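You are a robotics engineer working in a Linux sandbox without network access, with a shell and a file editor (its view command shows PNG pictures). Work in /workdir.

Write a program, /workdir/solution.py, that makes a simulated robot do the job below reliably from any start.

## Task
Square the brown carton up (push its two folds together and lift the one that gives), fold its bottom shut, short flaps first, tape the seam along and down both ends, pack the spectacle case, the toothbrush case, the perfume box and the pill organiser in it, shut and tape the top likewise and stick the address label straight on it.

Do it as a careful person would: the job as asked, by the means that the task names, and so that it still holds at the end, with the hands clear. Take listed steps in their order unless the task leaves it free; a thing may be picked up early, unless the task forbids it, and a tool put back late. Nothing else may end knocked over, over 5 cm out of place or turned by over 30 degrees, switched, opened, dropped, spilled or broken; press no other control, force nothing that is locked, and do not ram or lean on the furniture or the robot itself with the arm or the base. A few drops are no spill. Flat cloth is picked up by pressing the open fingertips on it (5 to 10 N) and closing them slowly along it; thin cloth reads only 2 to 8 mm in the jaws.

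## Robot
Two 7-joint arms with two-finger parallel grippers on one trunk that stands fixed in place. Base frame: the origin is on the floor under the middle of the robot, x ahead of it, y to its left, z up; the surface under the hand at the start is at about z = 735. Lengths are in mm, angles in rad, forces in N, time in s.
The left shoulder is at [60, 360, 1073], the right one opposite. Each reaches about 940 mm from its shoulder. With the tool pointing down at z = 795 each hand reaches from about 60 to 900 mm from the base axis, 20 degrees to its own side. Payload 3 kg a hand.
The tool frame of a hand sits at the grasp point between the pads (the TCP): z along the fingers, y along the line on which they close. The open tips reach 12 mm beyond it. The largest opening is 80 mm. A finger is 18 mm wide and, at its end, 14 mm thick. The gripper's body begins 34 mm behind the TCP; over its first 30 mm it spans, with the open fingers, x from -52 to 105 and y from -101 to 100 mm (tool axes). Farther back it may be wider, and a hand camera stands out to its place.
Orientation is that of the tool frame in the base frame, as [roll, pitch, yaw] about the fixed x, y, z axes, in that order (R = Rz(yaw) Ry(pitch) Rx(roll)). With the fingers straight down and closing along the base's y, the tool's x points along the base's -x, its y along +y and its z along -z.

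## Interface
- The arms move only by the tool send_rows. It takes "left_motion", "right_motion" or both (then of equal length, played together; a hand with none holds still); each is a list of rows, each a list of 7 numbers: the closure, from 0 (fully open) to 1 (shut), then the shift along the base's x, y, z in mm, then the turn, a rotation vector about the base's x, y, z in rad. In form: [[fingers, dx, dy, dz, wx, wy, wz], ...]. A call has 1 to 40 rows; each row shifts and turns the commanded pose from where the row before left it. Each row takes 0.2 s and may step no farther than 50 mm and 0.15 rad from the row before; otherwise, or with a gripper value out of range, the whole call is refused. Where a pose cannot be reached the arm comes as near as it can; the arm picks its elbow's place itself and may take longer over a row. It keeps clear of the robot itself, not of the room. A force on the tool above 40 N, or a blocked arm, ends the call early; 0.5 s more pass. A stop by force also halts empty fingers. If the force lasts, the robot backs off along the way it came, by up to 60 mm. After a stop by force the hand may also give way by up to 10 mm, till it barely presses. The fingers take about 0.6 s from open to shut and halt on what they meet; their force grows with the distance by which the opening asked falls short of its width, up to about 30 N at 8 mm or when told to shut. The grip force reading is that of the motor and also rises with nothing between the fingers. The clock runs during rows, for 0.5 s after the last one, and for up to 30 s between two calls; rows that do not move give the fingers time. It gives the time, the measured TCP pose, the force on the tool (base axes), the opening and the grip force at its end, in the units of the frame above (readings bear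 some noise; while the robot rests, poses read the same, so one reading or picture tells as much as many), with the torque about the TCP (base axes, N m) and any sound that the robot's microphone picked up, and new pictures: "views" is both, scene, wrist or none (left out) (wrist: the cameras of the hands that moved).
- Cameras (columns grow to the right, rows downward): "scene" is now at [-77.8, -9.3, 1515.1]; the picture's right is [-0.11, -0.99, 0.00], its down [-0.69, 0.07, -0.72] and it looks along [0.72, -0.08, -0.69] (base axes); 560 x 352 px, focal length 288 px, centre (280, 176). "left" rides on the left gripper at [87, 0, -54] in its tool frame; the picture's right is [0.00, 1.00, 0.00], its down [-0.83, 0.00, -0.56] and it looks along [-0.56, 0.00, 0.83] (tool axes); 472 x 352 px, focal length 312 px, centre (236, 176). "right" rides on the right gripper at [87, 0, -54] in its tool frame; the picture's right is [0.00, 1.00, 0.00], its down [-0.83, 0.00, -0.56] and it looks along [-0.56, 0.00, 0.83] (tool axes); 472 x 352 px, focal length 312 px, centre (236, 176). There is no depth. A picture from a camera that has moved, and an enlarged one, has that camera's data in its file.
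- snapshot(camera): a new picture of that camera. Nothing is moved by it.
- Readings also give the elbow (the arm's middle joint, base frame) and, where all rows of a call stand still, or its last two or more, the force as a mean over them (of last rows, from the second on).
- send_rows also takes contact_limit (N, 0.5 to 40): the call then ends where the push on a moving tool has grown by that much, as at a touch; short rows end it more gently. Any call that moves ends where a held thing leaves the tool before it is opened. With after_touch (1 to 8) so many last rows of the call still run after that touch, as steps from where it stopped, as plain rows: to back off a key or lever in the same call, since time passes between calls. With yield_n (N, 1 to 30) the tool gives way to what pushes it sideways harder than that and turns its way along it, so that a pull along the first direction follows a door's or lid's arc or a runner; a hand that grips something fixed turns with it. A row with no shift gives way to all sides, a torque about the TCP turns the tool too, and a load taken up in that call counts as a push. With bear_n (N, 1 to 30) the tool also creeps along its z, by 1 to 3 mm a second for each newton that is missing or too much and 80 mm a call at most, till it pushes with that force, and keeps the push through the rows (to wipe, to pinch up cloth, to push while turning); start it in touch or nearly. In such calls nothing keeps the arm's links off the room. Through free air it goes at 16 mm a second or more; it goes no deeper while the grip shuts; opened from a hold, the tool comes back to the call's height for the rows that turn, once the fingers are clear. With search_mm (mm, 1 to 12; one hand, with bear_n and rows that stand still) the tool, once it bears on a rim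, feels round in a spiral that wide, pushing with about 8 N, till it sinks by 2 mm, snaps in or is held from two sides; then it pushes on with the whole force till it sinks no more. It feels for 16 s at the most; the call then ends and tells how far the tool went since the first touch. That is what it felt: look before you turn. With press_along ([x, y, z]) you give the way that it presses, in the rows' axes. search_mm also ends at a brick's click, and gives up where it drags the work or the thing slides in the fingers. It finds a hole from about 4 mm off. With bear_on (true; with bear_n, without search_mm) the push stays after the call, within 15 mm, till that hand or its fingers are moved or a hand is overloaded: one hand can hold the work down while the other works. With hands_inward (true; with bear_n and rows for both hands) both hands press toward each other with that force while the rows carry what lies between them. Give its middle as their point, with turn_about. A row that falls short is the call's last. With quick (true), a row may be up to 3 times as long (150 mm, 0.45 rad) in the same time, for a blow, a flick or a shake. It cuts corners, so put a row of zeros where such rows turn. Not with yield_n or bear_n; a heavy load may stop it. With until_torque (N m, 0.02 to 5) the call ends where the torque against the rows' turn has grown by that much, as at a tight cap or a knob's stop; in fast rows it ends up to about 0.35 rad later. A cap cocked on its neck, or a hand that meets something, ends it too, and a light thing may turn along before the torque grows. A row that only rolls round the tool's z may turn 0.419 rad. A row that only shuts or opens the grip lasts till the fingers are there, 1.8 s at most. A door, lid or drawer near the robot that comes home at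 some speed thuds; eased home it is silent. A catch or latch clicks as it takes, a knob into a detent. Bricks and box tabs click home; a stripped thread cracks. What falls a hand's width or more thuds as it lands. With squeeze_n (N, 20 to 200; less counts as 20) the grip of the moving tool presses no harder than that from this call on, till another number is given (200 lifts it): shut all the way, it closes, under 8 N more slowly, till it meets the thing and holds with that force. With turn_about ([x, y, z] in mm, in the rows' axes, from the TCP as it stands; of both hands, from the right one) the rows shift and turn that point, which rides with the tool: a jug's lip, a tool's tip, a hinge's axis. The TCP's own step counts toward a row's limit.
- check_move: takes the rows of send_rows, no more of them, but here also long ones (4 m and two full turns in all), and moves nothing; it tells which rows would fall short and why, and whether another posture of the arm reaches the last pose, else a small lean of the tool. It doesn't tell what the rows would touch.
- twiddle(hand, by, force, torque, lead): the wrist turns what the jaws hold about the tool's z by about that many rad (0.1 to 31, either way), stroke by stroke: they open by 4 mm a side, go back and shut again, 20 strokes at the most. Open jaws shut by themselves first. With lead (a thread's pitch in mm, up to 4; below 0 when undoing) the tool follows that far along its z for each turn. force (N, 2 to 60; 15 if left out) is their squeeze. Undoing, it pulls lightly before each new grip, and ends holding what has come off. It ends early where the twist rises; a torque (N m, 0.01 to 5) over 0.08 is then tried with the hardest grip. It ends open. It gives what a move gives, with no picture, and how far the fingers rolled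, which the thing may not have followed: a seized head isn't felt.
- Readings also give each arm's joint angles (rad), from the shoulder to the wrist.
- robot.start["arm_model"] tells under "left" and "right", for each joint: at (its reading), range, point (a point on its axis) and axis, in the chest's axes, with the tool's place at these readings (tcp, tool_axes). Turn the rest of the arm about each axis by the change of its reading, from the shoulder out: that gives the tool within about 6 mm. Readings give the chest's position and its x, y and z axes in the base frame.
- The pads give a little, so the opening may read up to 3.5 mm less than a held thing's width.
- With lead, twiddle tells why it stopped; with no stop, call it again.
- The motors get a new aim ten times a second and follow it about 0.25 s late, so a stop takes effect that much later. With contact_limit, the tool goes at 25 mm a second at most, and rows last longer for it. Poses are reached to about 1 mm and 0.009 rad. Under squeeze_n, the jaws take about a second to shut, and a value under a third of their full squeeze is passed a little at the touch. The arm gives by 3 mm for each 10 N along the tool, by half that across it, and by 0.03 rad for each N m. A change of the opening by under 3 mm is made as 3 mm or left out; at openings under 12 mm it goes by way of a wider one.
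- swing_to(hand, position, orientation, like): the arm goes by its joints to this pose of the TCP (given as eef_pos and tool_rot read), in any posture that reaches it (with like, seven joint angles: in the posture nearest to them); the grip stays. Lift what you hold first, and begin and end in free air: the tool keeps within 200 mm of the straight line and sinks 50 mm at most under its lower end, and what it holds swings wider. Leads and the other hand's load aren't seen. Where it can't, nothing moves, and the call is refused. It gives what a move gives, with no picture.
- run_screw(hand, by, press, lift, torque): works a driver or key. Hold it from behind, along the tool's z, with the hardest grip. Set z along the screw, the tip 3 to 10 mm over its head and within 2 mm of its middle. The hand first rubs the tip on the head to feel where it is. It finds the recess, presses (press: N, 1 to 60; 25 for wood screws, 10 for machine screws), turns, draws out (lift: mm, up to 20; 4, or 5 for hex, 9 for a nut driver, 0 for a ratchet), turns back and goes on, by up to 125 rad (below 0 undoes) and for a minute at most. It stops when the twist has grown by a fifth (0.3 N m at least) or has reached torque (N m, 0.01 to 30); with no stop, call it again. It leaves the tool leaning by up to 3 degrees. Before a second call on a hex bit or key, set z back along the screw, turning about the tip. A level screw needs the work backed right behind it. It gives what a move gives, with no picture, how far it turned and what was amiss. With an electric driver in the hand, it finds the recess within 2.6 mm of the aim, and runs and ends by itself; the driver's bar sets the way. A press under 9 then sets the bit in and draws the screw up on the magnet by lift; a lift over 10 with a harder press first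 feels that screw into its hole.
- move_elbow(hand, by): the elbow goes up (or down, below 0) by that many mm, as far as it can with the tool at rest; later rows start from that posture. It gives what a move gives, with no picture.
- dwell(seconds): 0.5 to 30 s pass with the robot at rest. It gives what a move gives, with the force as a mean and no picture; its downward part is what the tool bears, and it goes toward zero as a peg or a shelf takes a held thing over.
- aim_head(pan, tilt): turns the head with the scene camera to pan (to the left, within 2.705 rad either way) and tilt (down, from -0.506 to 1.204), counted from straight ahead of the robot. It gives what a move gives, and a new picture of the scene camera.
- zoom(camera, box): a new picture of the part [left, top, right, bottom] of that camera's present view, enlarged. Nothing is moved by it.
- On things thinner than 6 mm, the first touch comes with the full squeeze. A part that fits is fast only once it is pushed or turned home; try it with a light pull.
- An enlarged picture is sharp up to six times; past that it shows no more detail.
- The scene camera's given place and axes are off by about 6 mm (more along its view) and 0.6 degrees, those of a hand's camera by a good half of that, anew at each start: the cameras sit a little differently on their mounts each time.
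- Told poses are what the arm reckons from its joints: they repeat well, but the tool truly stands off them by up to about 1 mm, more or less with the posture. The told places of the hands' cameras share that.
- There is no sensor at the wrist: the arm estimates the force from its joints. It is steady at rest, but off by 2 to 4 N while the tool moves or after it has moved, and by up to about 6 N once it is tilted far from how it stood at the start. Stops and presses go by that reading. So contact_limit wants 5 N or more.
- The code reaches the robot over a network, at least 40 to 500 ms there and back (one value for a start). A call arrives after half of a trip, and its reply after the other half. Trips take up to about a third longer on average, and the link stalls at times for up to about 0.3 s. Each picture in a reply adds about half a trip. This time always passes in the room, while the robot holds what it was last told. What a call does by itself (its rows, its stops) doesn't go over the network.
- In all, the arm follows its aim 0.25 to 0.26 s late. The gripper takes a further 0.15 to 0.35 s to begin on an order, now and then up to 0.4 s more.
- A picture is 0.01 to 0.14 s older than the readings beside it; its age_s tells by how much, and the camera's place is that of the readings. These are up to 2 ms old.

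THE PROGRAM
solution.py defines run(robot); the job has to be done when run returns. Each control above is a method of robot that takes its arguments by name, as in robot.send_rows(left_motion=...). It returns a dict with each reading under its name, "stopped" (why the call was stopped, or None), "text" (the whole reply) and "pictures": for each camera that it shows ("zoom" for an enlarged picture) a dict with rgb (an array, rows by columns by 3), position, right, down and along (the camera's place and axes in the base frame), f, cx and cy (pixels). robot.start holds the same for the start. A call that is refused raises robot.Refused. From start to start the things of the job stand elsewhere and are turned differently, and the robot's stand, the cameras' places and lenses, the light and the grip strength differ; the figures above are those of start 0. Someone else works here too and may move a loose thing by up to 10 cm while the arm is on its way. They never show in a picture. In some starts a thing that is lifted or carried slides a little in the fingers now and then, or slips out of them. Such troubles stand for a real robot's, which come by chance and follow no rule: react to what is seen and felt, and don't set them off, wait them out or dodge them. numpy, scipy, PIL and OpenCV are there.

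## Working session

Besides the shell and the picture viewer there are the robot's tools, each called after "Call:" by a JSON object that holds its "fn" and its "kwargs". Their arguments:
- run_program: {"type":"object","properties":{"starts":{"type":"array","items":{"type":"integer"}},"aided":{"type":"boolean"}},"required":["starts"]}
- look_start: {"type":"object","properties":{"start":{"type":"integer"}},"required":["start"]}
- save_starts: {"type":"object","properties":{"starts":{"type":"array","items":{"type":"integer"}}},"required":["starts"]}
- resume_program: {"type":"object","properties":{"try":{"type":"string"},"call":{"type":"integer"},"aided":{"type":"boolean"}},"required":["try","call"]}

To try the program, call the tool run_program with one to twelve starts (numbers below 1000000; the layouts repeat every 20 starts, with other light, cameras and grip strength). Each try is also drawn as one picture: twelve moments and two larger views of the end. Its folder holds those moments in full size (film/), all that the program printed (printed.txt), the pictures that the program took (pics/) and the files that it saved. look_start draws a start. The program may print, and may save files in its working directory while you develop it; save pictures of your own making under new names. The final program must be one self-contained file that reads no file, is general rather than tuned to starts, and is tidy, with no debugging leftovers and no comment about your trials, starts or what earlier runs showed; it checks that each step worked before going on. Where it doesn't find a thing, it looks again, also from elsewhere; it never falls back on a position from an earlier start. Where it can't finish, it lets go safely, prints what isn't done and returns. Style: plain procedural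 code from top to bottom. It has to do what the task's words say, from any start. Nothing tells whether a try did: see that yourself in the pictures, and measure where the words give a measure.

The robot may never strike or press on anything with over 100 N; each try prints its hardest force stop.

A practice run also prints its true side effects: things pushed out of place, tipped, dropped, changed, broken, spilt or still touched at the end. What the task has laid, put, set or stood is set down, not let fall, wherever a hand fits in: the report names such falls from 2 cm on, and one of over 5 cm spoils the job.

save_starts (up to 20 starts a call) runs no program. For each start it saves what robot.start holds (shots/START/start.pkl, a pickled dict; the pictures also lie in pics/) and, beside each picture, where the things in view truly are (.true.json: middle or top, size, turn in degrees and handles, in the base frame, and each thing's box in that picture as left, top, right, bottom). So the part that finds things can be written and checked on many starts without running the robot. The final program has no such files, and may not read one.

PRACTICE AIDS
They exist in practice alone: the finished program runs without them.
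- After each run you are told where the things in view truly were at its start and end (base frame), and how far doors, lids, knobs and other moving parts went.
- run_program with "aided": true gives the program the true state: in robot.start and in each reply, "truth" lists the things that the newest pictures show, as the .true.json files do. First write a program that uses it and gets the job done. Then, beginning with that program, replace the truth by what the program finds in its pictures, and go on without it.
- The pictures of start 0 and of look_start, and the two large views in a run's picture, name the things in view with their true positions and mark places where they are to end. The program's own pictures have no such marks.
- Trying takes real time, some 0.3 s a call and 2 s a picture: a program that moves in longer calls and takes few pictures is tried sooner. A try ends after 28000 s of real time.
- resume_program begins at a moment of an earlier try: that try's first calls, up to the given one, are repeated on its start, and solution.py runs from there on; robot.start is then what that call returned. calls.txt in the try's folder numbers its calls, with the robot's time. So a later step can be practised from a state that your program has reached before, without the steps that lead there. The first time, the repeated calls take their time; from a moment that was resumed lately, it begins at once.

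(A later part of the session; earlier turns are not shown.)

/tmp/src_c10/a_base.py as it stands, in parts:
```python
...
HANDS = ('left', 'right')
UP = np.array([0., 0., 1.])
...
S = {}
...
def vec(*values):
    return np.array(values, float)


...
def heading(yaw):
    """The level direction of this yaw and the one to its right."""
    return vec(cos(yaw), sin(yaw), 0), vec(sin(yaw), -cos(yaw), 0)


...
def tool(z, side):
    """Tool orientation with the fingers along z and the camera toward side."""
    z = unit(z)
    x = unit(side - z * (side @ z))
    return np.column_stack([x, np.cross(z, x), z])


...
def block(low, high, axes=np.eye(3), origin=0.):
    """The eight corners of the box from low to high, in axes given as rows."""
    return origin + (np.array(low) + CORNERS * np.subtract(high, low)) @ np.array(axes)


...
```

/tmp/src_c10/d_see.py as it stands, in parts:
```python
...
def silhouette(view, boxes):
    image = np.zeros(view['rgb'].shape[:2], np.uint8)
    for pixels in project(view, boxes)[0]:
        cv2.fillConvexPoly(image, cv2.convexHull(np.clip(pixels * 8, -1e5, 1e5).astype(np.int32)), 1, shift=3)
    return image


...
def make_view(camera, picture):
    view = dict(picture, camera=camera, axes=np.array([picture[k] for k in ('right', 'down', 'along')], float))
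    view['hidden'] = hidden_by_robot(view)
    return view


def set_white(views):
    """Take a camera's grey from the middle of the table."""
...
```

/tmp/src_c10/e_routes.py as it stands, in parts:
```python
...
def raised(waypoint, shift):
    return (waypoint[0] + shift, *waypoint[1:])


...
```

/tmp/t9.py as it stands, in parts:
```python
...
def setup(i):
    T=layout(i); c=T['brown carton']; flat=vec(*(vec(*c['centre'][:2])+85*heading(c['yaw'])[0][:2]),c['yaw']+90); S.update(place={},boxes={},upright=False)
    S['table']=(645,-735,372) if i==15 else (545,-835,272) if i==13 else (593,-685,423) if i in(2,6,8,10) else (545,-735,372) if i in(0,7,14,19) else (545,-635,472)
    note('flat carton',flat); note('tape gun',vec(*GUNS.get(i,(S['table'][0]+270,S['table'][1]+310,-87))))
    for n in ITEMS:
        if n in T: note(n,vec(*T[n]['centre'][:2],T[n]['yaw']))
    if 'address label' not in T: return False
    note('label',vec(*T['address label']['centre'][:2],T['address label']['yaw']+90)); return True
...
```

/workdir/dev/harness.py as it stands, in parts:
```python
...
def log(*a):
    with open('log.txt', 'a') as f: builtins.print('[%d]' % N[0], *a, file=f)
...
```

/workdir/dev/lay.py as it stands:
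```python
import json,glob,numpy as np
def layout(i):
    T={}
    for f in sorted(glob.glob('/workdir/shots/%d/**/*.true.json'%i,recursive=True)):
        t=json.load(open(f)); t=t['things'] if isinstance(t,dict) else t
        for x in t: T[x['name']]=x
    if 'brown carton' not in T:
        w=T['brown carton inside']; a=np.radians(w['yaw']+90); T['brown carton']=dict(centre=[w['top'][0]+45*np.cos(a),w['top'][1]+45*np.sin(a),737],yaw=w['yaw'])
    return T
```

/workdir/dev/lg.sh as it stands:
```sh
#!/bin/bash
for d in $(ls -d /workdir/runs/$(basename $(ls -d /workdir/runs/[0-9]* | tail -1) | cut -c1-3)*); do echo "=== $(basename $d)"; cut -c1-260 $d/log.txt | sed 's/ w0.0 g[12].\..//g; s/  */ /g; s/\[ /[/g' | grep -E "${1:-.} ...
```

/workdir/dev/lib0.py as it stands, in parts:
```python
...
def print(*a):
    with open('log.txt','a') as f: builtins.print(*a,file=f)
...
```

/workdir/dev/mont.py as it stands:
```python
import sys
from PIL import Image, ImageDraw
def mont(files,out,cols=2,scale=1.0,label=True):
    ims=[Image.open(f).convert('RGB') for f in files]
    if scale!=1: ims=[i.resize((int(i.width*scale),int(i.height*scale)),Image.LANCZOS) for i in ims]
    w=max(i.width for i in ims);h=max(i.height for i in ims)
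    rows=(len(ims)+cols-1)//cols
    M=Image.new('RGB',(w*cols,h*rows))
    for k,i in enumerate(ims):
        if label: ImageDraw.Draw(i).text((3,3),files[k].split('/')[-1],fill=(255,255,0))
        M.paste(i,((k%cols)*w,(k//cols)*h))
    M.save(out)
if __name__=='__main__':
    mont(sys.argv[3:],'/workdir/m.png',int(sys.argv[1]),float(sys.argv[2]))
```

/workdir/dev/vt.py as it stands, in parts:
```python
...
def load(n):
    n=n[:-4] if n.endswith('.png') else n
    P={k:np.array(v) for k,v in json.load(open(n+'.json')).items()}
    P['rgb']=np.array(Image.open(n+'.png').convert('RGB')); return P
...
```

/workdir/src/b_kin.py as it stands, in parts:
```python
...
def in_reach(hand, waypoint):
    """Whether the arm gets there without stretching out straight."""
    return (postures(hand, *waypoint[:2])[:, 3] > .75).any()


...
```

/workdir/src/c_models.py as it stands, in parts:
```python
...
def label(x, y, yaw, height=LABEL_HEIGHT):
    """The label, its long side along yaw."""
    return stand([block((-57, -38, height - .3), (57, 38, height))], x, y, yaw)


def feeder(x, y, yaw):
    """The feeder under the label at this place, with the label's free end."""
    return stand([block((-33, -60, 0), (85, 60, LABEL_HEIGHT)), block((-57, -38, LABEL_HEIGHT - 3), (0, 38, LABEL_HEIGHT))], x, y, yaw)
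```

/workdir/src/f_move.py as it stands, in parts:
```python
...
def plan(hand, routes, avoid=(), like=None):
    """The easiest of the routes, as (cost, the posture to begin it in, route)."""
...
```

Call:
{"fn": "run_program", "kwargs": {"starts": [3,1,13,2], "aided": true}}

```text
start 3: the program ran to its end; ended at 818 s after 470 calls; force stops 1, the hardest at 40 N; side effects: lp label is still touched; picture: runs/088_start3/film.png
truly, at the start (base frame, mm): brown carton middle [737.0, 53.0, 737.0], turned -90.0 degrees; spectacle case middle [622.0, 313.0, 752.0], turned -88.0 degrees; brown carton inside top [692.0, 53.0, 823.0], turned -90.0 degrees; toothbrush case middle [692.0, -372.0, 748.0], turned -92.0 degrees; perfume box middle [723.0, 221.0, 753.0], turned -14.0 degrees; pill organiser middle [617.0, -357.0, 746.0], turned -93.0 degrees; address label middle [837.0, 313.0, 810.0], turned -90.0 degrees; brown carton left bottom flap middle [647.0, 88.0, 744.0], turned to 0.0 degrees (shut 90.0, open 0.0); brown carton back bottom flap middle [643.0, -117.0, 747.0], turned to 0.0 degrees (shut 90.0, open 0.0); brown carton right bottom flap middle [647.0, -152.0, 740.0], turned to -0.0 degrees (shut 90.0, open 0.0); brown carton front bottom flap middle [643.0, 53.0, 737.0], turned to 0.0 degrees (shut 90.0, open 0.0); brown carton left wall middle [737.0, 88.0, 744.0], turned to 2.0 degrees (shut 90.0, open 0.0); label feeder middle [863.0, 313.0, 772.0], turned -90.0 degrees; brown carton back wall middle [737.0, -117.0, 747.0], turned to 178.0 degrees (shut 90.0, open 0.0); brown carton left top flap middle [827.0, 88.0, 744.0], turned to 0.0 degrees (shut 90.0, open 0.0); brown carton front top flap middle [831.0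, 53.0, 737.0], turned to 0.0 degrees (shut 90.0, open 0.0)
truly, at the end (base frame, mm): brown carton middle [755.0, 32.0, 787.0], turned -51.0 degrees; address label middle [649.0, -45.0, 840.0], turned -140.0 degrees; brown carton back top flap middle [655.0, -51.0, 838.0], turned to 90.2 degrees (shut 90.0, open 0.0); brown carton back wall middle [621.0, -79.0, 787.0], turned to 90.1 degrees (shut 90.0, open 0.0); brown carton left top flap middle [638.0, 37.0, 834.0], turned to 89.9 degrees (shut 90.0, open 0.0); brown carton front top flap middle [722.0, 4.0, 838.0], turned to 90.2 degrees (shut 90.0, open 0.0); brown carton left wall middle [611.0, 71.0, 787.0], turned to 89.9 degrees (shut 90.0, open 0.0); leaflet middle [1079.0, -42.0, 868.0], turned -90.0 degrees; label feeder middle [863.0, 313.0, 772.0], turned -90.0 degrees; red tape gun middle [847.0, -396.0, 764.0], turned -79.0 degrees
truly, parts that move: brown carton left bottom flap turns from 90 (shut) to 0 (open) degrees: 0 at the start, 0 to 97.9 on the way, 89.7 at the end; brown carton back bottom flap turns from 90 (shut) to 0 (open) degrees: 0 at the start, -0.5 to 90.3 on the way, 90 at the end; brown carton right bottom flap turns from 90 (shut) to 0 (open) degrees: -0 at the start, -0 to 93.8 on the way, 89.7 at the end; brown carton front bottom flap turns from 90 (shut) to 0 (open) degrees: 0 at the start, -1 to 90.3 on the way, 90 at the end; brown carton left wall turns from 90 (shut) to 0 (open) degrees: 2 at the start, 2 to 129.6 on the way, 89.9 at the end; brown carton back wall turns from 90 (shut) to 0 (open) degrees: 178 at the start, 50.4 to 178 on the way, 90.1 at the end; brown carton left top flap turns from 90 (shut) to 0 (open) degrees: 0 at the start, 0 to 96.5 on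 the way, 89.9 at the end; brown carton front top flap turns from 90 (shut) to 0 (open) degrees: 0 at the start, -70.4 to 90.3 on the way, 90.2 at the end

start 1: the program ran to its end; ended at 969 s after 570 calls; force stops 1, the hardest at 40 N; side effects: none; picture: runs/088_start1/film.png
truly, at the start (base frame, mm): brown carton middle [689.0, 52.0, 737.0], turned -82.0 degrees; spectacle case middle [638.0, 292.0, 752.0], turned -79.0 degrees; brown carton inside top [645.0, 46.0, 823.0], turned -82.0 degrees; toothbrush case middle [706.0, -333.0, 748.0], turned -93.0 degrees; perfume box middle [745.0, 278.0, 753.0], turned 81.0 degrees; pill organiser middle [620.0, -339.0, 746.0], turned 113.0 degrees; address label middle [872.0, 321.0, 810.0], turned -108.0 degrees; brown carton back bottom flap middle [619.0, -129.0, 747.0], turned to 0.0 degrees (shut 90.0, open 0.0); brown carton back wall middle [712.0, -116.0, 747.0], turned to 178.0 degrees (shut 90.0, open 0.0); brown carton front bottom flap middle [596.0, 39.0, 737.0], turned to 0.0 degrees (shut 90.0, open 0.0); brown carton left bottom flap middle [595.0, 74.0, 744.0], turned to 0.0 degrees (shut 90.0, open 0.0); brown carton back top flap middle [805.0, -103.0, 747.0], turned to 0.0 degrees (shut 90.0, open 0.0); brown carton left wall middle [684.0, 87.0, 744.0], turned to 2.0 degrees (shut 90.0, open 0.0); brown carton left top flap middle [773.0, 99.0, 744.0], turned to 0.0 degrees (shut 90.0, open 0.0); label feeder middle [897.0, 314.0, 772.0], turned -108.0 degrees; red tape gun middle [830.0, -394.0, 764.0], turned -89.0 degrees
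truly, at the end (base frame, mm): brown carton middle [757.0, 31.0, 787.0], turned -51.0 degrees; address label middle [651.0, -47.0, 842.0], turned -140.0 degrees
truly, parts that move: brown carton back bottom flap turns from 90 (shut) to 0 (open) degrees: 0 at the start, -1.2 to 90.3 on the way, 90 at the end; brown carton back wall turns from 90 (shut) to 0 (open) degrees: 178 at the start, 51.1 to 178 on the way, 90.2 at the end; brown carton front bottom flap turns from 90 (shut) to 0 (open) degrees: 0 at the start, -1.1 to 90.3 on the way, 90 at the end; brown carton left bottom flap turns from 90 (shut) to 0 (open) degrees: 0 at the start, 0 to 97.5 on the way, 89.7 at the end; brown carton back top flap turns from 90 (shut) to 0 (open) degrees: 0 at the start, -69.9 to 90.3 on the way, 87.1 at the end; brown carton left wall turns from 90 (shut) to 0 (open) degrees: 2 at the start, 2 to 128.9 on the way, 89.8 at the end; brown carton left top flap turns from 90 (shut) to 0 (open) degrees: 0 at the start, -0.1 to 96.4 on the way, 89.5 at the end; brown carton front top flap turns from 90 (shut) to 0 (open) degrees: 0 at the start, -67.4 to 90.3 on the way, 86.7 at the end
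Trying again, because a move was stopped: stopped in row 4 (right hand): the held thing left the tool; the commanded pose is now the measured one
Trying again, because a move was stopped: stopped in row 4 (right hand): the held thing left the tool; the commanded pose is now the measured one
Trying again, because a move was stopped: stopped in row 13 (left hand): the force on the tool passed its limit at 40 N (the readings are from after the stop); the commanded pose is now the measured one

start 13: the program ran to its end; ended at 10 s after 11 calls; force stops 0; side effects: none; picture: runs/088_start13/film.png
truly, at the start (base frame, mm): brown carton middle [737.0, -147.0, 737.0], turned -90.0 degrees; spectacle case middle [622.0, 113.0, 752.0], turned -88.0 degrees; brown carton inside top [692.0, -147.0, 823.0], turned -90.0 degrees; toothbrush case middle [694.0, -624.0, 748.0], turned -83.0 degrees; perfume box middle [723.0, 136.0, 753.0], turned 121.0 degrees; pill organiser middle [632.0, -601.0, 746.0], turned 93.0 degrees; address label middle [837.0, 113.0, 810.0], turned -90.0 degrees; brown carton back bottom flap middle [643.0, -317.0, 747.0], turned to 0.0 degrees (shut 90.0, open 0.0); brown carton right bottom flap middle [647.0, -352.0, 740.0], turned to -0.0 degrees (shut 90.0, open 0.0); brown carton left bottom flap middle [647.0, -112.0, 744.0], turned to 0.0 degrees (shut 90.0, open 0.0); brown carton back wall middle [737.0, -317.0, 747.0], turned to 178.0 degrees (shut 90.0, open 0.0); brown carton front bottom flap middle [643.0, -147.0, 737.0], turned to 0.0 degrees (shut 90.0, open 0.0); brown carton left wall middle [737.0, -112.0, 744.0], turned to 2.0 degrees (shut 90.0, open 0.0); label feeder middle [863.0, 113.0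, 772.0], turned -90.0 degrees; brown carton back top flap middle [831.0, -317.0, 747.0], turned to 0.0 degrees (shut 90.0, open 0.0)
truly, at the end (base frame, mm): brown carton middle [737.0, -147.0, 737.0], turned -90.0 degrees; spectacle case middle [622.0, 113.0, 752.0], turned -88.0 degrees; brown carton inside top [692.0, -147.0, 823.0], turned -90.0 degrees; toothbrush case middle [694.0, -624.0, 748.0], turned -83.0 degrees; perfume box middle [723.0, 136.0, 753.0], turned 121.0 degrees; pill organiser middle [632.0, -601.0, 746.0], turned 93.0 degrees; address label middle [837.0, 113.0, 810.0], turned -90.0 degrees
truly, parts that move: brown carton back bottom flap turns from 90 (shut) to 0 (open) degrees: 0 at the start, 0 to 0 on the way, 0 at the end; brown carton right bottom flap turns from 90 (shut) to 0 (open) degrees: -0 at the start, -0 to -0 on the way, -0 at the end; brown carton left bottom flap turns from 90 (shut) to 0 (open) degrees: 0 at the start, 0 to 0 on the way, 0 at the end; brown carton back wall turns from 90 (shut) to 0 (open) degrees: 178 at the start, 178 to 178 on the way, 178 at the end; brown carton front bottom flap turns from 90 (shut) to 0 (open) degrees: 0 at the start, 0 to 0 on the way, 0 at the end; brown carton left wall turns from 90 (shut) to 0 (open) degrees: 2 at the start, 2 to 2 on the way, 2 at the end; brown carton back top flap turns from 90 (shut) to 0 (open) degrees: 0 at the start, 0 to 0 on the way, 0 at the end
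Trying again, because out of the reach of the left arm

start 2: the program ran to its end; ended at 875 s after 521 calls; force stops 1, the hardest at 40 N; side effects: lp label is still touched; picture: runs/088_start2/film.png
truly, at the start (base frame, mm): brown carton middle [698.0, 14.0, 737.0], turned -77.0 degrees; spectacle case middle [678.0, 262.0, 752.0], turned -82.0 degrees; brown carton inside top [655.0, 3.0, 823.0], turned -77.0 degrees; toothbrush case middle [794.0, -379.0, 748.0], turned -77.0 degrees; perfume box middle [797.0, 283.0, 753.0], turned 127.0 degrees; pill organiser middle [706.0, -405.0, 746.0], turned 109.0 degrees; address label middle [898.0, 250.0, 810.0], turned -89.0 degrees; brown carton back bottom flap middle [646.0, -173.0, 747.0], turned to 0.0 degrees (shut 90.0, open 0.0); brown carton right bottom flap middle [658.0, -206.0, 740.0], turned to -0.0 degrees (shut 90.0, open 0.0); brown carton front bottom flap middle [607.0, -8.0, 737.0], turned to 0.0 degrees (shut 90.0, open 0.0); brown carton left bottom flap middle [603.0, 27.0, 744.0], turned to 0.0 degrees (shut 90.0, open 0.0); brown carton back wall middle [737.0, -152.0, 747.0], turned to 178.0 degrees (shut 90.0, open 0.0); brown carton left wall middle [690.0, 48.0, 744.0], turned to 2.0 degrees (shut 90.0, open 0.0); brown carton left top flap middle [778.0, 68.0, 744.0], turned to 0.0 degrees (shut 90.0, open 0.0); brown carton front top flap middle [790.0, 35.0, 737.0], turned to 0.0 degrees (shut 90.0, open 0.0); label feeder middle [924.0, 250.0, 772.0], turned -89.0 degrees
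truly, at the end (base frame, mm): brown carton middle [762.0, -42.0, 787.0], turned -58.0 degrees; address label middle [646.0, -103.0, 841.0], turned -148.0 degrees; brown carton back top flap middle [652.0, -112.0, 838.0], turned to 90.2 degrees (shut 90.0, open 0.0); brown carton right top flap middle [731.0, -155.0, 834.0], turned to 89.9 degrees (shut 90.0, open 0.0); brown carton back wall middle [615.0, -135.0, 787.0], turned to 90.2 degrees (shut 90.0, open 0.0); brown carton front top flap middle [725.0, -65.0, 838.0], turned to 90.2 degrees (shut 90.0, open 0.0); brown carton right wall middle [754.0, -191.0, 787.0], turned to 89.8 degrees (shut 90.0, open 0.0); brown carton left top flap middle [646.0, -22.0, 834.0], turned to 89.9 degrees (shut 90.0, open 0.0); brown carton left wall middle [623.0, 15.0, 787.0], turned to 89.8 degrees (shut 90.0, open 0.0); leaflet middle [1086.0, -69.0, 868.0], turned -92.0 degrees
truly, parts that move: brown carton back bottom flap turns from 90 (shut) to 0 (open) degrees: 0 at the start, -0.8 to 90.3 on the way, 90 at the end; brown carton right bottom flap turns from 90 (shut) to 0 (open) degrees: -0 at the start, -0 to 93 on the way, 89.7 at the end; brown carton front bottom flap turns from 90 (shut) to 0 (open) degrees: 0 at the start, -0.9 to 90.3 on the way, 90 at the end; brown carton left bottom flap turns from 90 (shut) to 0 (open) degrees: 0 at the start, 0 to 97.3 on the way, 89.7 at the end; brown carton back wall turns from 90 (shut) to 0 (open) degrees: 178 at the start, 50 to 178 on the way, 90.2 at the end; brown carton left wall turns from 90 (shut) to 0 (open) degrees: 2 at the start, 2 to 130 on the way, 89.8 at the end; brown carton left top flap turns from 90 (shut) to 0 (open) degrees: 0 at the start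, 0 to 94.7 on the way, 89.9 at the end; brown carton front top flap turns from 90 (shut) to 0 (open) degrees: 0 at the start, -66.1 to 90.3 on the way, 90.2 at the end
Trying again, because something is in the way of the fingers
```

```bash
cd /workdir; dev/lg.sh 'FAIL|PRINT|MISS|taped|thud|mark 1[45]|label|down|dab' | cut -c1-230
```

```text
=== 088_start1
[36] label [872.9 323.1 -17.5] err [0.9 2.1 0.5] [1.0]
[114] MISS right [1.1 1.7 10.7] F [-0.8, -1.2, 16.5] [0.419, 0.614, 0.182, 1.518, -0.122, 1.011, -1.616]
[157] MISS left [-0.1 -0.2 -9.9] F [0.3, -2.1, -0.9] [-0.094, 0.482, 0.59, 1.824, 0.185, 0.78, -1.375]
[194] taped True 0.24
[280] send_rows heard: thud | stopped in row 4 (right hand): the held thing left the tool; the commanded pose is now the measured one
[280] PRINT Trying again, because a move was stopped: stopped in row 4 (right hand): the held thing left the tool; the commanded pose is now the measured one
[394] PRINT Trying again, because a move was stopped: stopped in row 4 (right hand): the held thing left the tool; the commanded pose is now the measured one
[418] PRINT Trying again, because a move was stopped: stopped in row 13 (left hand): the force on the tool passed its limit at 40 N (the readings are from after the stop); the commanded pose is now the measured one
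[503] taped True 0.44
[503] == mark 14 t=881
[503] ## stick the label on
[508] label ('left',) [873. 321.2 -17.6] err [1. 0.2 0.4] [0.93, 0.93]
[520] lay0 label a -18 b -44 h 58 yaw -1 53 [852.0, 939.0] True [0.6, -2.4, -0.6] [-0.2, 1.1, 0.5] err [0.3 -0.7 0.6]
[523] lay1 label a -19 b -44 h 45 yaw -1 46 [843.0, 923.0] True [1.2, -2.3, -0.4] [-0.6, 1.4, 0.7] err [0.3 -0.7 0.6]
[526] lay2 label a -10 b -44 h 36 yaw -1 34 [842.0, 905.0] True [1.9, -2.2, -0.6] [-0.6, 1.4, 0.5] err [0.3 -0.7 0.6]
[529] lay3 label a -1 b -44 h 26 yaw -1 21 [842.0, 886.0] True [1.5, -2.4, 0.0] [-0.5, 1.3, 0.8] err [0.3 -0.7 0.6]
[532] lay4 label a 3 b -44 h 18 yaw -1 0 [842.0, 870.0] True [1.9, -2.8, 2.4] [-0.3, 1.4, 0.7] err [-0.7 0.4 -0.4]
[536] pin label a 3 b -44 h 17 yaw 0 1 [841.0, 870.0] True [1.2, -5.2, 1.4] [-5.3, 2.1, 8.9] err [-1.7 0.4 -0.4]
[539] open label a 4 b -44 h 16 yaw 0 3 [840.0, 868.0] True [1.8, -2.6, -1.5] [-5.1, 1.6, 9.0] err [-1.7 0.4 -0.4]
[542] leave0 label a 8 b -42 h 4 yaw 0 3 [840.0, 845.0] True [0.8, -3.3, -0.8] [-4.6, 1.7, 7.0] err [-1.7 0.4 -0.4]
[545] leave1 label a 8 b -42 h 4 yaw 0 3 [840.0, 845.0] True [1.0, -2.4, -1.9] [-4.4, 1.9, 7.7] err [-1.7 0.4 -0.4]
[548] leave2 label a 8 b -42 h 4 yaw 0 3 [840.0, 845.0] True [1.5, -2.4, -1.2] [-4.3, 1.8, 7.2] err [-1.7 0.4 -0.4]
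[553] lifted label a 8 b -42 h 4 yaw 0 3 [840.0, 845.0] True [-0.8, -0.4, 0.1] [0.9, 1.0, -3.1] err [-0.7 -0.7 0.6]
[555] down [0. 0. 4.2]
[559] dab [-3.9, -0.5, 3.6]
[561] dab [-1.1, 0.7, 3.5]
[563] dab [-1.7, -0.6, 4.9]
[565] dab [-0.8, -0.2, 0.0]
[570] end label a 7 b -41 h 4 yaw 0 3 [840.0, 844.0] True [-0.7, 0.3, -0.4] [-0.4, 0.4, 0.2] err [-2.7 -2.7 0.6]
[570] {'name': 'address label', 'centre': [651.0, -47.0, 842.0], 'size': [76.0, 114.0, 0.0], 'yaw': -140.0, 'tilt': 3, 'foot_top_z': [840.0, 844.0]}
[570] == mark 15 t=968
=== 088_start13
[5] PRINT Trying again, because out of the reach of the left arm
[11] FAILED RuntimeError('out of the reach of the left arm') [('attempt', 902), ('survey', 1045), ('views_round', 935), ('enter', 853)]
=== 088_start2
[36] label [898.6 251.8 1.1] err [0.6 1.8 0.1] [0.94]
[43] PRINT Trying again, because something is in the way of the fingers
[129] MISS right [0.5 1. 9.4] F [-0.8, 0.8, 16.6] [0.175, 0.625, 0.386, 1.546, -0.258, 1.012, -1.625]
[184] MISS left [0. -0.3 -10.6] F [1.6, 0.5, -0.2] [-0.052, 0.654, 0.654, 1.618, 0.009, 0.813, -1.203]
[198] MISS left [-0.2 -0.8 -9.3] F [-0.9, 0.2, -0.8] [-0.148, 1.073, 0.794, 0.929, 0.098, 1.447, -1.737]
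[223] taped True [80, 79, 78, 78, 77, 78, 78, 77, 77, 76, 75, 75, 76, 75, 75, 74, 73, 72, 73, 73, 72, 73, 73, 50, 49, 50, 54, 18, 18, 23, 28]
[441] MISS left [-3.4 -1.2 -13.8] F [-0.2, -0.2, 0.7] [0.031, 1.41, 0.949, 0.496, -0.185, 1.649, -1.843]
[466] taped True 0.44
[466] == mark 14 t=811
[466] ## stick the label on
[471] label ('left',) [897.1 252. 1.1] err [-0.9 2. 0.1] [0.95, 0.95]
[483] lay0 label a -17 b -44 h 59 yaw 0 53 [853.0, 941.0] True [-1.9, -3.0, 1.1] [-1.7, -0.3, 1.6] err [-0.8 1.6 -0.3]
[486] lay1 label a -16 b -44 h 44 yaw 0 50 [839.0, 925.0] True [-0.5, -2.3, 0.3] [-1.6, -0.3, 1.5] err [-0.8 1.6 -0.3]
[489] lay2 label a -8 b -44 h 35 yaw 0 36 [839.0, 907.0] True [-1.2, -1.7, -0.2] [-1.5, -0.2, 1.4] err [-0.8 1.6 -0.3]
[492] lay3 label a -1 b -44 h 25 yaw 0 23 [839.0, 887.0] True [-0.8, -1.6, -0.8] [-1.5, -0.3, 1.5] err [-0.8 1.6 -0.3]
[495] lay4 label a 2 b -43 h 16 yaw 0 4 [839.0, 869.0] True [0.6, -1.4, -0.3] [-1.4, -0.3, 1.4] err [-1.8 1.6 -0.3]
[499] pin label a 2 b -43 h 16 yaw 0 3 [840.0, 868.0] True [1.1, -1.3, -3.8] [-2.9, 0.1, 8.1] err [-1.8 1.6 -0.3]
[502] open label a 4 b -43 h 16 yaw 0 15 [840.0, 868.0] True [0.2, -1.0, -1.2] [-2.5, 0.3, 7.8] err [-1.8 1.6 -0.3]
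[505] leave0 label a 6 b -43 h 12 yaw 0 10 [840.0, 860.0] True [0.2, -0.7, -1.6] [-2.6, 0.1, 7.9] err [-1.8 1.6 -0.3]
[508] leave1 label a 7 b -43 h 3 yaw 0 2 [840.0, 843.0] True [-0.3, -2.0, -0.9] [-2.5, 0.1, 7.7] err [-1.8 1.6 -0.3]
[511] leave2 label a 7 b -43 h 3 yaw 0 1 [840.0, 843.0] True [0.0, -1.8, -0.7] [-2.5, 0.2, 7.7] err [-1.8 1.6 -0.3]
[516] lifted label a 7 b -43 h 3 yaw 0 0 [840.0, 842.0] True [-0.8, -1.4, -0.1] [0.3, -0.3, -1.0] err [-1.8 1.6 -0.3]
[518] down [0. 0. 0.9]
[521] FAILED RuntimeError('a move was stopped: stopped in row 1 (right hand): the force on the tool passed its limit at 40 N (the readings are from after the stop); the commanded pose is now the measured one') [('attempt', 902), (
=== 088_start3
[36] label [836.8 315.2 0.1] err [-0.2 2.2 0.1] [0.53]
[114] MISS right [0.8 2. 10.3] F [-1.0, -0.2, 17.0] [0.379, 0.618, 0.234, 1.522, -0.161, 1.011, -1.613]
[159] MISS left [0.1 -0.1 -9.4] F [0.4, 1.5, -1.8] [-0.079, 0.476, 0.569, 1.824, 0.206, 0.782, -1.386]
[194] taped True 0.23
[242] send_rows heard: thud
[337] MISS right [0.6 1. 9.2] F [0.0, 1.3, 15.2] [0.482, 0.728, 0.11, 1.552, -0.096, 0.857, -1.625]
[413] taped True 0.29
[413] == mark 14 t=752
[413] ## stick the label on
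[418] label ('left',) [837.6 313. -0.3] err [0.6 0. -0.3] [0.66]
[430] lay0 label a -18 b -45 h 58 yaw 0 53 [852.0, 940.0] True [1.8, 2.5, -1.3] [-2.3, -0.8, 1.1] err [-0.1 1.2 0.6]
[433] lay1 label a -16 b -45 h 44 yaw 0 50 [839.0, 924.0] True [1.2, 2.3, -1.4] [-3.3, -1.0, 1.0] err [-0.1 1.2 0.6]
[436] lay2 label a -8 b -45 h 35 yaw 0 36 [839.0, 906.0] True [1.7, 3.4, -0.9] [-2.7, -1.1, 1.7] err [-0.1 1.2 0.6]
[439] lay3 label a -0 b -45 h 25 yaw 0 23 [839.0, 886.0] True [2.7, 0.6, -2.1] [-2.3, -1.0, 1.8] err [-0.1 1.2 0.6]
[442] lay4 label a 3 b -45 h 16 yaw 0 3 [839.0, 868.0] True [2.7, 0.8, 0.6] [-2.4, -0.9, 2.0] err [-0.1 1.2 0.6]
[446] pin label a 4 b -44 h 15 yaw 0 2 [840.0, 867.0] True [1.5, 3.8, -3.8] [-2.6, -0.7, 7.9] err [-1.1 1.3 -0.4]
[449] open label a 5 b -45 h 15 yaw 0 12 [840.0, 867.0] True [2.1, 2.1, 0.0] [-2.3, -0.5, 7.7] err [-1.1 1.3 -0.4]
[452] leave0 label a 8 b -45 h 3 yaw 0 2 [840.0, 843.0] True [1.8, 2.1, -0.1] [-2.4, -0.8, 7.9] err [-1.1 1.3 -0.4]
[455] leave1 label a 8 b -45 h 2 yaw 0 0 [840.0, 841.0] True [1.1, 1.1, -0.8] [-2.2, -0.8, 7.8] err [-1.1 1.3 -0.4]
[458] leave2 label a 8 b -45 h 2 yaw 0 0 [840.0, 841.0] True [1.5, 4.0, -0.9] [-2.2, -0.8, 7.7] err [-1.1 1.3 -0.4]
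[463] lifted label a 8 b -45 h 2 yaw 0 0 [840.0, 841.0] True [-0.3, 2.1, -0.8] [-0.1, -0.5, 0.9] err [-1.1 1.3 -0.4]
[465] down [0. 0. 0.6]
[469] dab [-1.3, -2.1, 6.4]
[470] FAILED RuntimeError('a move was stopped: stopped in row 13 (right hand): the force on the tool passed its limit at 40 N (the readings are from after the stop); the commanded pose is now the measured one') [('attempt', 902), 
```

```bash
cd /workdir; sed -n '/pack the spect/,/stick the/p' runs/088_start1/log.txt | cut -c1-200 | sed 's/  */ /g; s/\[ /[/g' | grep -v "== mark"; python3 dev/mont.py 3 1 runs/088_start3/L_{lay0,lay4,pin,leave2}.png runs/088_start3/R_lay4.png runs/088_start1/L_end.png
```

```text
[224] ## pack the spectacle case
[225] carton [674.5 -14.6 57.6 -60.2 0.3 -59.2 0.8 -0.7] err [0.1 0.4 -0.4] [0.92] 
[229] spectacle case ('left',) [638.8 293.9 100.9] err [0.8 1.9 -0.1] [0.7, 0.7]
[232] spectacle case ('left',) [638.7 294.2 100.8] err [0.7 2.2 -0.2] [0.69, 0.69]
[250] inside spectacle case 0.52
[250] ## pack the perfume box
[251] carton [672.8 -13.5 57.5 -60.2 0.3 -59.1 0.4 -0.8] err [-0.7 0.5 -0.5] [0.93] 
[255] perfume box ('left',) [745.9 278.4 80.6] err [0.9 0.4 -0.4] [0.95, 0.96]
[265] send_rows stopped in row 10 (left hand): touch
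[270] inside perfume box 0.67
[270] ## pack the toothbrush case
[271] carton [674.7 -14.6 57.4 -59.6 0.3 -59.1 0.6 -0.7] err [0.2 0.4 -0.6] [0.92] 
[275] toothbrush case ('right',) [716.1 -373.4 -93.6] err [1.1 -0.4 -0.6] [0.78, 0.78]
[280] send_rows heard: thud | stopped in row 4 (right hand): the held thing left the tool; the commanded pose is now the measured one
[280] PRINT Trying again, because a move was stopped: stopped in row 4 (right hand): the held thing left the tool; the commanded pose is now the measured one
[286] carton [674.5 -14.6 57.4 -59.7 0.2 -59.1 0.5 -0.8] err [0.1 0.4 -0.6] [0.93] 
[290] inside toothbrush case 0.00
[291] toothbrush case [685.6 -377.1 85.7] err [0.6 -0.1 -0.3] [1.0, 1.0]
[295] toothbrush case ('right',) [686.3 -377.3 85.6] err [1.3 -0.3 -0.4] [0.78, 0.78]
[306] send_rows stopped in row 9 (right hand): touch
[312] inside toothbrush case 0.77
[312] ## pack the pill organiser
[313] carton [674.6 -14.6 57.4 -59.7 0.2 -59.1 0.4 -0.8] err [0.2 0.4 -0.6] [0.92] 
[317] pill organiser ('right',) [596.5 -337.4 92.5] err [0.5 -1.4 -0.5] [0.79, 0.79]
[321] pill organiser ('right',) [596.5 -336.5 92.6] err [0.5 -0.5 -0.4] [0.79, 0.79]
[335] send_rows stopped in row 10 (right hand): touch
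[341] inside pill organiser 1.02
[341] ## fold the top shut
[342] carton [674.6 -14.8 57.4 -59.7 0.1 -59.1 0.9 -0.8] err [0.1 0.2 -0.6] [0.92] 
[345] carton [675. -14.6 57.5 -60.2 0.5 -59.2 0.4 -0.6] err [0.6 0.4 -0.5] [0.92] ba=-60.6 fr=-64.5 le=-0 ri=0
[352] carton [683.8 -20.1 128.4 -58.8 2.2 -59.4 -0.3 0.4] err [-0.9 -0.7 0.4] [0.88] 
[357] carton [684. -20.4 128.4 -58.7 2.2 -59.5 0. -0. ] err [-0.7 -1. 0.4] [0.89] ba=-60.5 fr=-64.5 le=-0.1 ri=0
[374] carton [686.8 -27.4 129.6 84.3 90. 90. 90. 0.9] err [-0.7 -0.6 -0.4] [0.98] ba=87.5 fr=87.1 le=89.6
[380] carton [685.8 -26.2 129.9 87.3 90. 89.8 90. 0.2] err [-1.8 0.6 -0.1] [0.91] ba=90.3 fr=90.3 le=90 ri=90
[380] ## tape the top
[384] tape gun ('right',) [812.6 -302.5 -89.1] err [-0.4 1.5 -0.1] [0.88, 0.88]
[388] tape gun ('right',) [812.5 -302.5 -89.1] err [-0.5 1.5 -0.1] [0.88, 0.88]
[392] hub 53222 0.012 true tcp [54.5 0.4 2.2] dir [93.2 18.1 0.3] grip 23.4 F [-2.8, 0.5, 2.3]
[394] send_rows stopped in row 4 (right hand): the held thing left the tool; the commanded pose is now the measured one
[394] PRINT Trying again, because a move was stopped: stopped in row 4 (right hand): the held thing left the tool; the commanded pose is now the measured one
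[402] tape gun ('right',) [809.3 -298.4 -88.6] err [0.3 1.6 0.4] [0.89, 0.89]
[406] tape gun ('right',) [809.2 -298.9 -88.6] err [0.2 1.1 0.4] [0.89, 0.89]
[410] hub 52333 0.019 true tcp [54.9 0.5 2.8] dir [93.5 17.6 0.4] grip 23.4 F [-4.2, 1.8, -0.2]
[418] send_rows heard: rip | stopped in row 13 (left hand): the force on the tool passed its limit at 40 N (the readings are from after the stop); the commanded pose is now the measured 
[418] PRINT Trying again, because a move was stopped: stopped in row 13 (left hand): the force on the tool passed its limit at 40 N (the readings are from after the stop); the commanded pose is now th
[426] send_rows stopped in row 9 (right hand): touch
[436] tape gun ('right',) [810. -332.9 -88. ] err [-0. 1.1 -0. ] [0.93, 0.93]
[440] tape gun ('right',) [810.2 -333. -88.2] err [0.2 1. -0.2] [0.88, 0.88]
[444] hub 53008 0.013 true tcp [55.1 0.4 2.7] dir [93.8 17.3 0.1] grip 22.8 F [-2.8, -0.5, 1.6]
[453] hub 51815 0.024 true tcp [55. -2.4 0.1] dir [93.5 17.5 0.1] grip 22.6 F [-1.4, -0.9, -1.4]
[457] press 13.1 in 4 [-0.2, 0.2, 4.2, 5.7] F [1.2, -2.8, -4.9]
[462] press 5.4 in 3 [2.6, 5.2, 5.9] F [-1.1, -0.6, 6.1]
[475] press 15.7 in 7 [0.6, 3.4, 4.6, 4.6, 5.0, 5.9] F [-3.9, 4.4, -2.1]
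[484] hub 49795 0.061 true tcp [53.1 0.1 3.2] dir [93.3 18.3 1. ] grip 23.1 F [-2.9, 0.9, -3.9]
[491] tape gun ('right',) [812. -304.6 -88.6] err [-1. 1.4 0.4] [0.9, 0.9]
[494] carton [686.8 -26.4 129.6 83.4 90. 90. 90. 0.4] err [0.3 -0.8 0.6] [0.92] 
[503] taped True 0.44
[503] ## stick the label on
```

View /workdir/m.png

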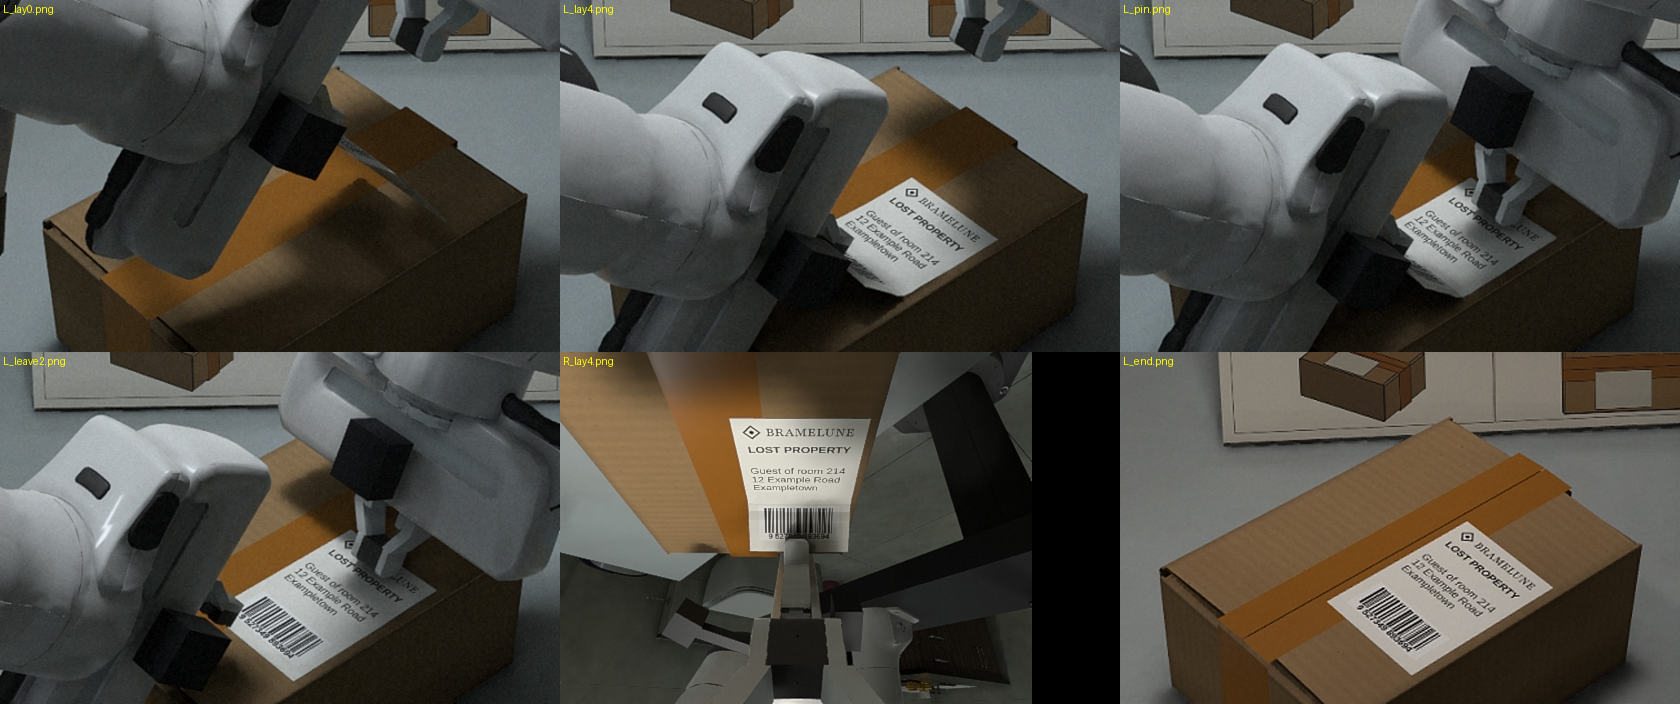

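```bash
cd /workdir; sed -n '/pack the spect/,/pack the perf/p' runs/088_start3/log.txt | cut -c1-200; sed -n '232,246p' runs/088_start3/calls.txt | tr '\n' ';'; cat > /tmp/t20.py <<'E'
__name__='x'; exec(open('/tmp/t9.py').read())
np.set_printoptions(precision=1,suppress=True,linewidth=200)
for i in (13,7,0,15,14):
  setup(i); place=S['place']['flat carton']; print(place)
  for hand in HANDS:
    def station(bearing, z):
        out = heading(bearing if hand == 'left' else -bearing)[0]
        waypoint = vec(place[0], place[1], z) + 200 * out, tool(-UP, out), 0.
        return (waypoint,bearing) if bearing > 200 or in_reach(hand, raised(waypoint, vec(15, 0, 0))) else station(bearing + 15, z)
    r=[station(*x) for x in ((80, 1060), (140, 1130), (195, 1080))]
    print(' ',hand,[(b,in_reach(hand,w)) for w,b in r],plan(hand,[[w for w,b in r]])[0])
E
python3 /tmp/t20.py; python3 dev/mont.py 3 1 runs/088_start3/f036_0.png runs/088_start3/f418_{0,1}.png  runs/088_start1/f036_0.png runs/088_start1/f508_{0,1}.png
```

```text
[222] ## pack the spectacle case
[223] carton [675.1  -9.8  58.4 -59.3  -0.1 -61.1   3.2  -1. ] err [-0.3  0.3  0.4] [0.9] 
[227] spectacle case ('left',) [619.6 315.3  92.7] err [-2.4  2.3  0.7] [0.78, 0.78]
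[238]    send_rows stopped in row 10 (left hand): touch
[242]    send_rows heard: thud
[244] inside spectacle case 0.52
[244] == mark 9 t=434
[244] ## pack the perfume box
232 404.9 s send_rows;233 406.0 s swing_to;234 407.8 s swing_to;235 409.1 s swing_to;236 410.6 s send_rows;237 418.2 s send_rows;238 421.1 s send_rows;239 426.7 s send_rows;240 428.8 s send_rows;241 429.7 s swing_to;242 431.1 s send_rows;243 431.2 s snapshot;244 434.2 s swing_to;245 434.3 s zoom;246 437.3 s swing_to;[ 737. -232.    0.]
  left [(110, np.True_), (140, np.True_), (210, np.False_)] 13312.455472172194
  right [(80, np.True_), (140, np.True_), (195, np.True_)] 0.2841725803690019
[ 737. -132.    0.]
  left [(95, np.True_), (140, np.True_), (195, np.True_)] 0.24304327731934622
  right [(80, np.True_), (140, np.True_), (195, np.True_)] 0.2566659333244327
[ 689.7 -114.    -9. ]
  left [(80, np.True_), (140, np.True_), (195, np.True_)] 0.2398612014738141
  right [(80, np.True_), (140, np.True_), (195, np.True_)] 0.22475569707984117
[ 751.2 -123.8    5. ]
  left [(95, np.True_), (140, np.True_), (195, np.True_)] 0.26575055321213853
  right [(80, np.True_), (140, np.True_), (195, np.True_)] 0.26732381746622896
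[ 708.6 -112.9   -3. ]
  left [(80, np.True_), (140, np.True_), (195, np.True_)] 0.2704604991255181
  right [(80, np.True_), (140, np.True_), (195, np.True_)] 0.22941383589135977
```

View /workdir/m.png

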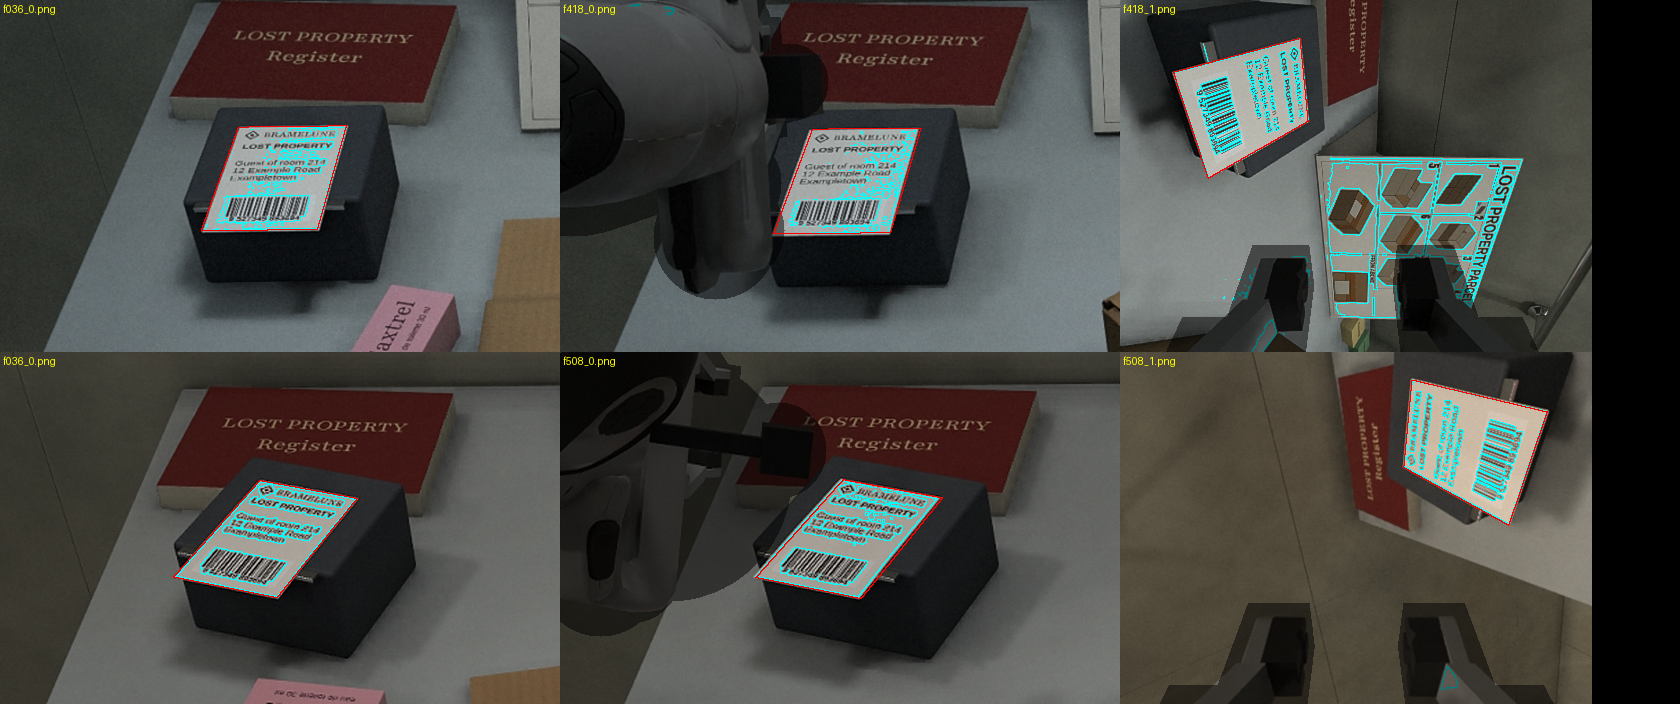

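```bash
cd /workdir; ls shots | tr '\n' ' '; cat > /tmp/t21.py <<'E'
__name__='x'; exec(open('/tmp/t9.py').read()); import pickle
np.set_printoptions(precision=2,suppress=True,linewidth=200)
for d in sorted(glob.glob('/workdir/shots/*'),key=lambda d:int(d.split('/')[-1])):
    i=int(d.split('/')[-1]); setup(i%20); st=pickle.load(open(d+'/start.pkl','rb')); S.update(st,white={},mount={c:np.zeros(6) for c in ('scene',)+HANDS})
    v=make_view('scene',st['pictures']['scene']); set_white([v]); L=S['place']['label']; light=cv2.GaussianBlur(v['rgb'].astype(np.float32),(0,0),.8)/S['white']['scene']
    m=(cv2.dilate(silhouette(v,label(*L)),np.ones((3,3),np.uint8))>0)&~v['hidden']; f=(silhouette(v,feeder(*L))>0)
    tab=(silhouette(v,[block((S['table'][0]+10,S['table'][1]+10,730),(1000,S['table'][2]-10,735))][0][None])>0)&~v['hidden']&(np.ptp(np.log(light+.02),axis=2)<.15)
    near=tab&(cv2.dilate(f.astype(np.uint8),np.ones((25,25),np.uint8))>0)&~f
    if m.sum()>100: print(i,'label %.2f'%np.percentile(light.max(2)[m],85),'feeder %.2f'%np.percentile(light.max(2)[f&~v['hidden']],25),'near',np.percentile(light.max(2)[near],[50,95]),'table',np.percentile(light.max(2)[tab],[50,95]),S['white']['scene'].round())
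E
python3 /tmp/t21.py
```

```text
0 1 10 11 12 13 14 15 16 17 18 19 2 3 4 5 6 7 8 9 0 label 1.64 feeder 0.33 near [1.04 1.14] table [0.89 1.2 ] [101. 111. 109.]
1 label 1.53 feeder 0.23 near [1.02 1.11] table [0.88 1.16] [115. 117. 114.]
2 label 1.44 feeder 0.34 near [0.92 1.06] table [0.85 1.12] [155. 165. 169.]
3 label 1.47 feeder 0.23 near [1.04 1.15] table [0.92 1.17] [127. 137. 140.]
4 label 1.50 feeder 0.41 near [0.93 1.08] table [0.91 1.17] [124. 132. 128.]
5 label 1.40 feeder 0.23 near [0.9  1.04] table [0.88 1.15] [154. 163. 157.]
6 label 1.57 feeder 0.33 near [0.97 1.11] table [0.89 1.17] [129. 123. 114.]
7 label 1.33 feeder 0.20 near [1.   1.08] table [0.92 1.12] [123. 129. 127.]
9 label 0.54 feeder 0.27 near [1.06 1.17] table [0.85 1.16] [124. 128. 118.]
10 label 1.41 feeder 0.24 near [0.92 1.01] table [0.9  1.12] [133. 128. 114.]
12 label 1.50 feeder 0.42 near [1.   1.11] table [0.92 1.17] [142. 146. 142.]
13 label 1.55 feeder 0.15 near [0.99 1.09] table [0.99 1.16] [136. 138. 130.]
14 label 1.42 feeder 0.32 near [0.97 1.1 ] table [0.89 1.2 ] [163. 174. 168.]
15 label 1.47 feeder 0.28 near [0.92 1.07] table [0.91 1.13] [138. 146. 143.]
16 label 1.55 feeder 0.26 near [0.98 1.14] table [0.91 1.16] [129. 128. 117.]
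18 label 1.57 feeder 0.24 near [1.   1.12] table [0.93 1.19] [112. 119. 116.]
```

```bash
cd /workdir; grep -H -B2 "heard" runs/08[0-9]*/log.txt | grep -v "left the tool" | grep -B2 heard | cut -c1-170 | sed 's/runs.//; s/.log.txt//'; ls runs/088_start3/film runs/088_start3/in2*; python3 dev/mont.py 4 1 runs/088_start3/in*.png
```

```text
088_start1-[406] tape gun ('right',) [ 809.2 -298.9  -88.6] err [0.2 1.1 0.4] [0.89, 0.89]
088_start1-[410] hub 52333 0.019 true tcp [54.9  0.5  2.8] dir [93.5 17.6  0.4] grip 23.4 F [-4.2, 1.8, -0.2]
088_start1:[418]    send_rows heard: rip | stopped in row 13 (left hand): the force on the tool passed its limit at 40 N (the readings are from after the sto
--
088_start3-[227] spectacle case ('left',) [619.6 315.3  92.7] err [-2.4  2.3  0.7] [0.78, 0.78]
088_start3-[238]    send_rows stopped in row 10 (left hand): touch
088_start3:[242]    send_rows heard: thud
runs/088_start3/in244.png
runs/088_start3/in267.png
runs/088_start3/in289.png

runs/088_start3/film:
00_0s.png
01_29s.png
02_38s.png
03_76s.png
04_124s.png
05_187s.png
06_290s.png
07_402s.png
08_526s.png
09_618s.png
10_730s.png
11_818s.png
```

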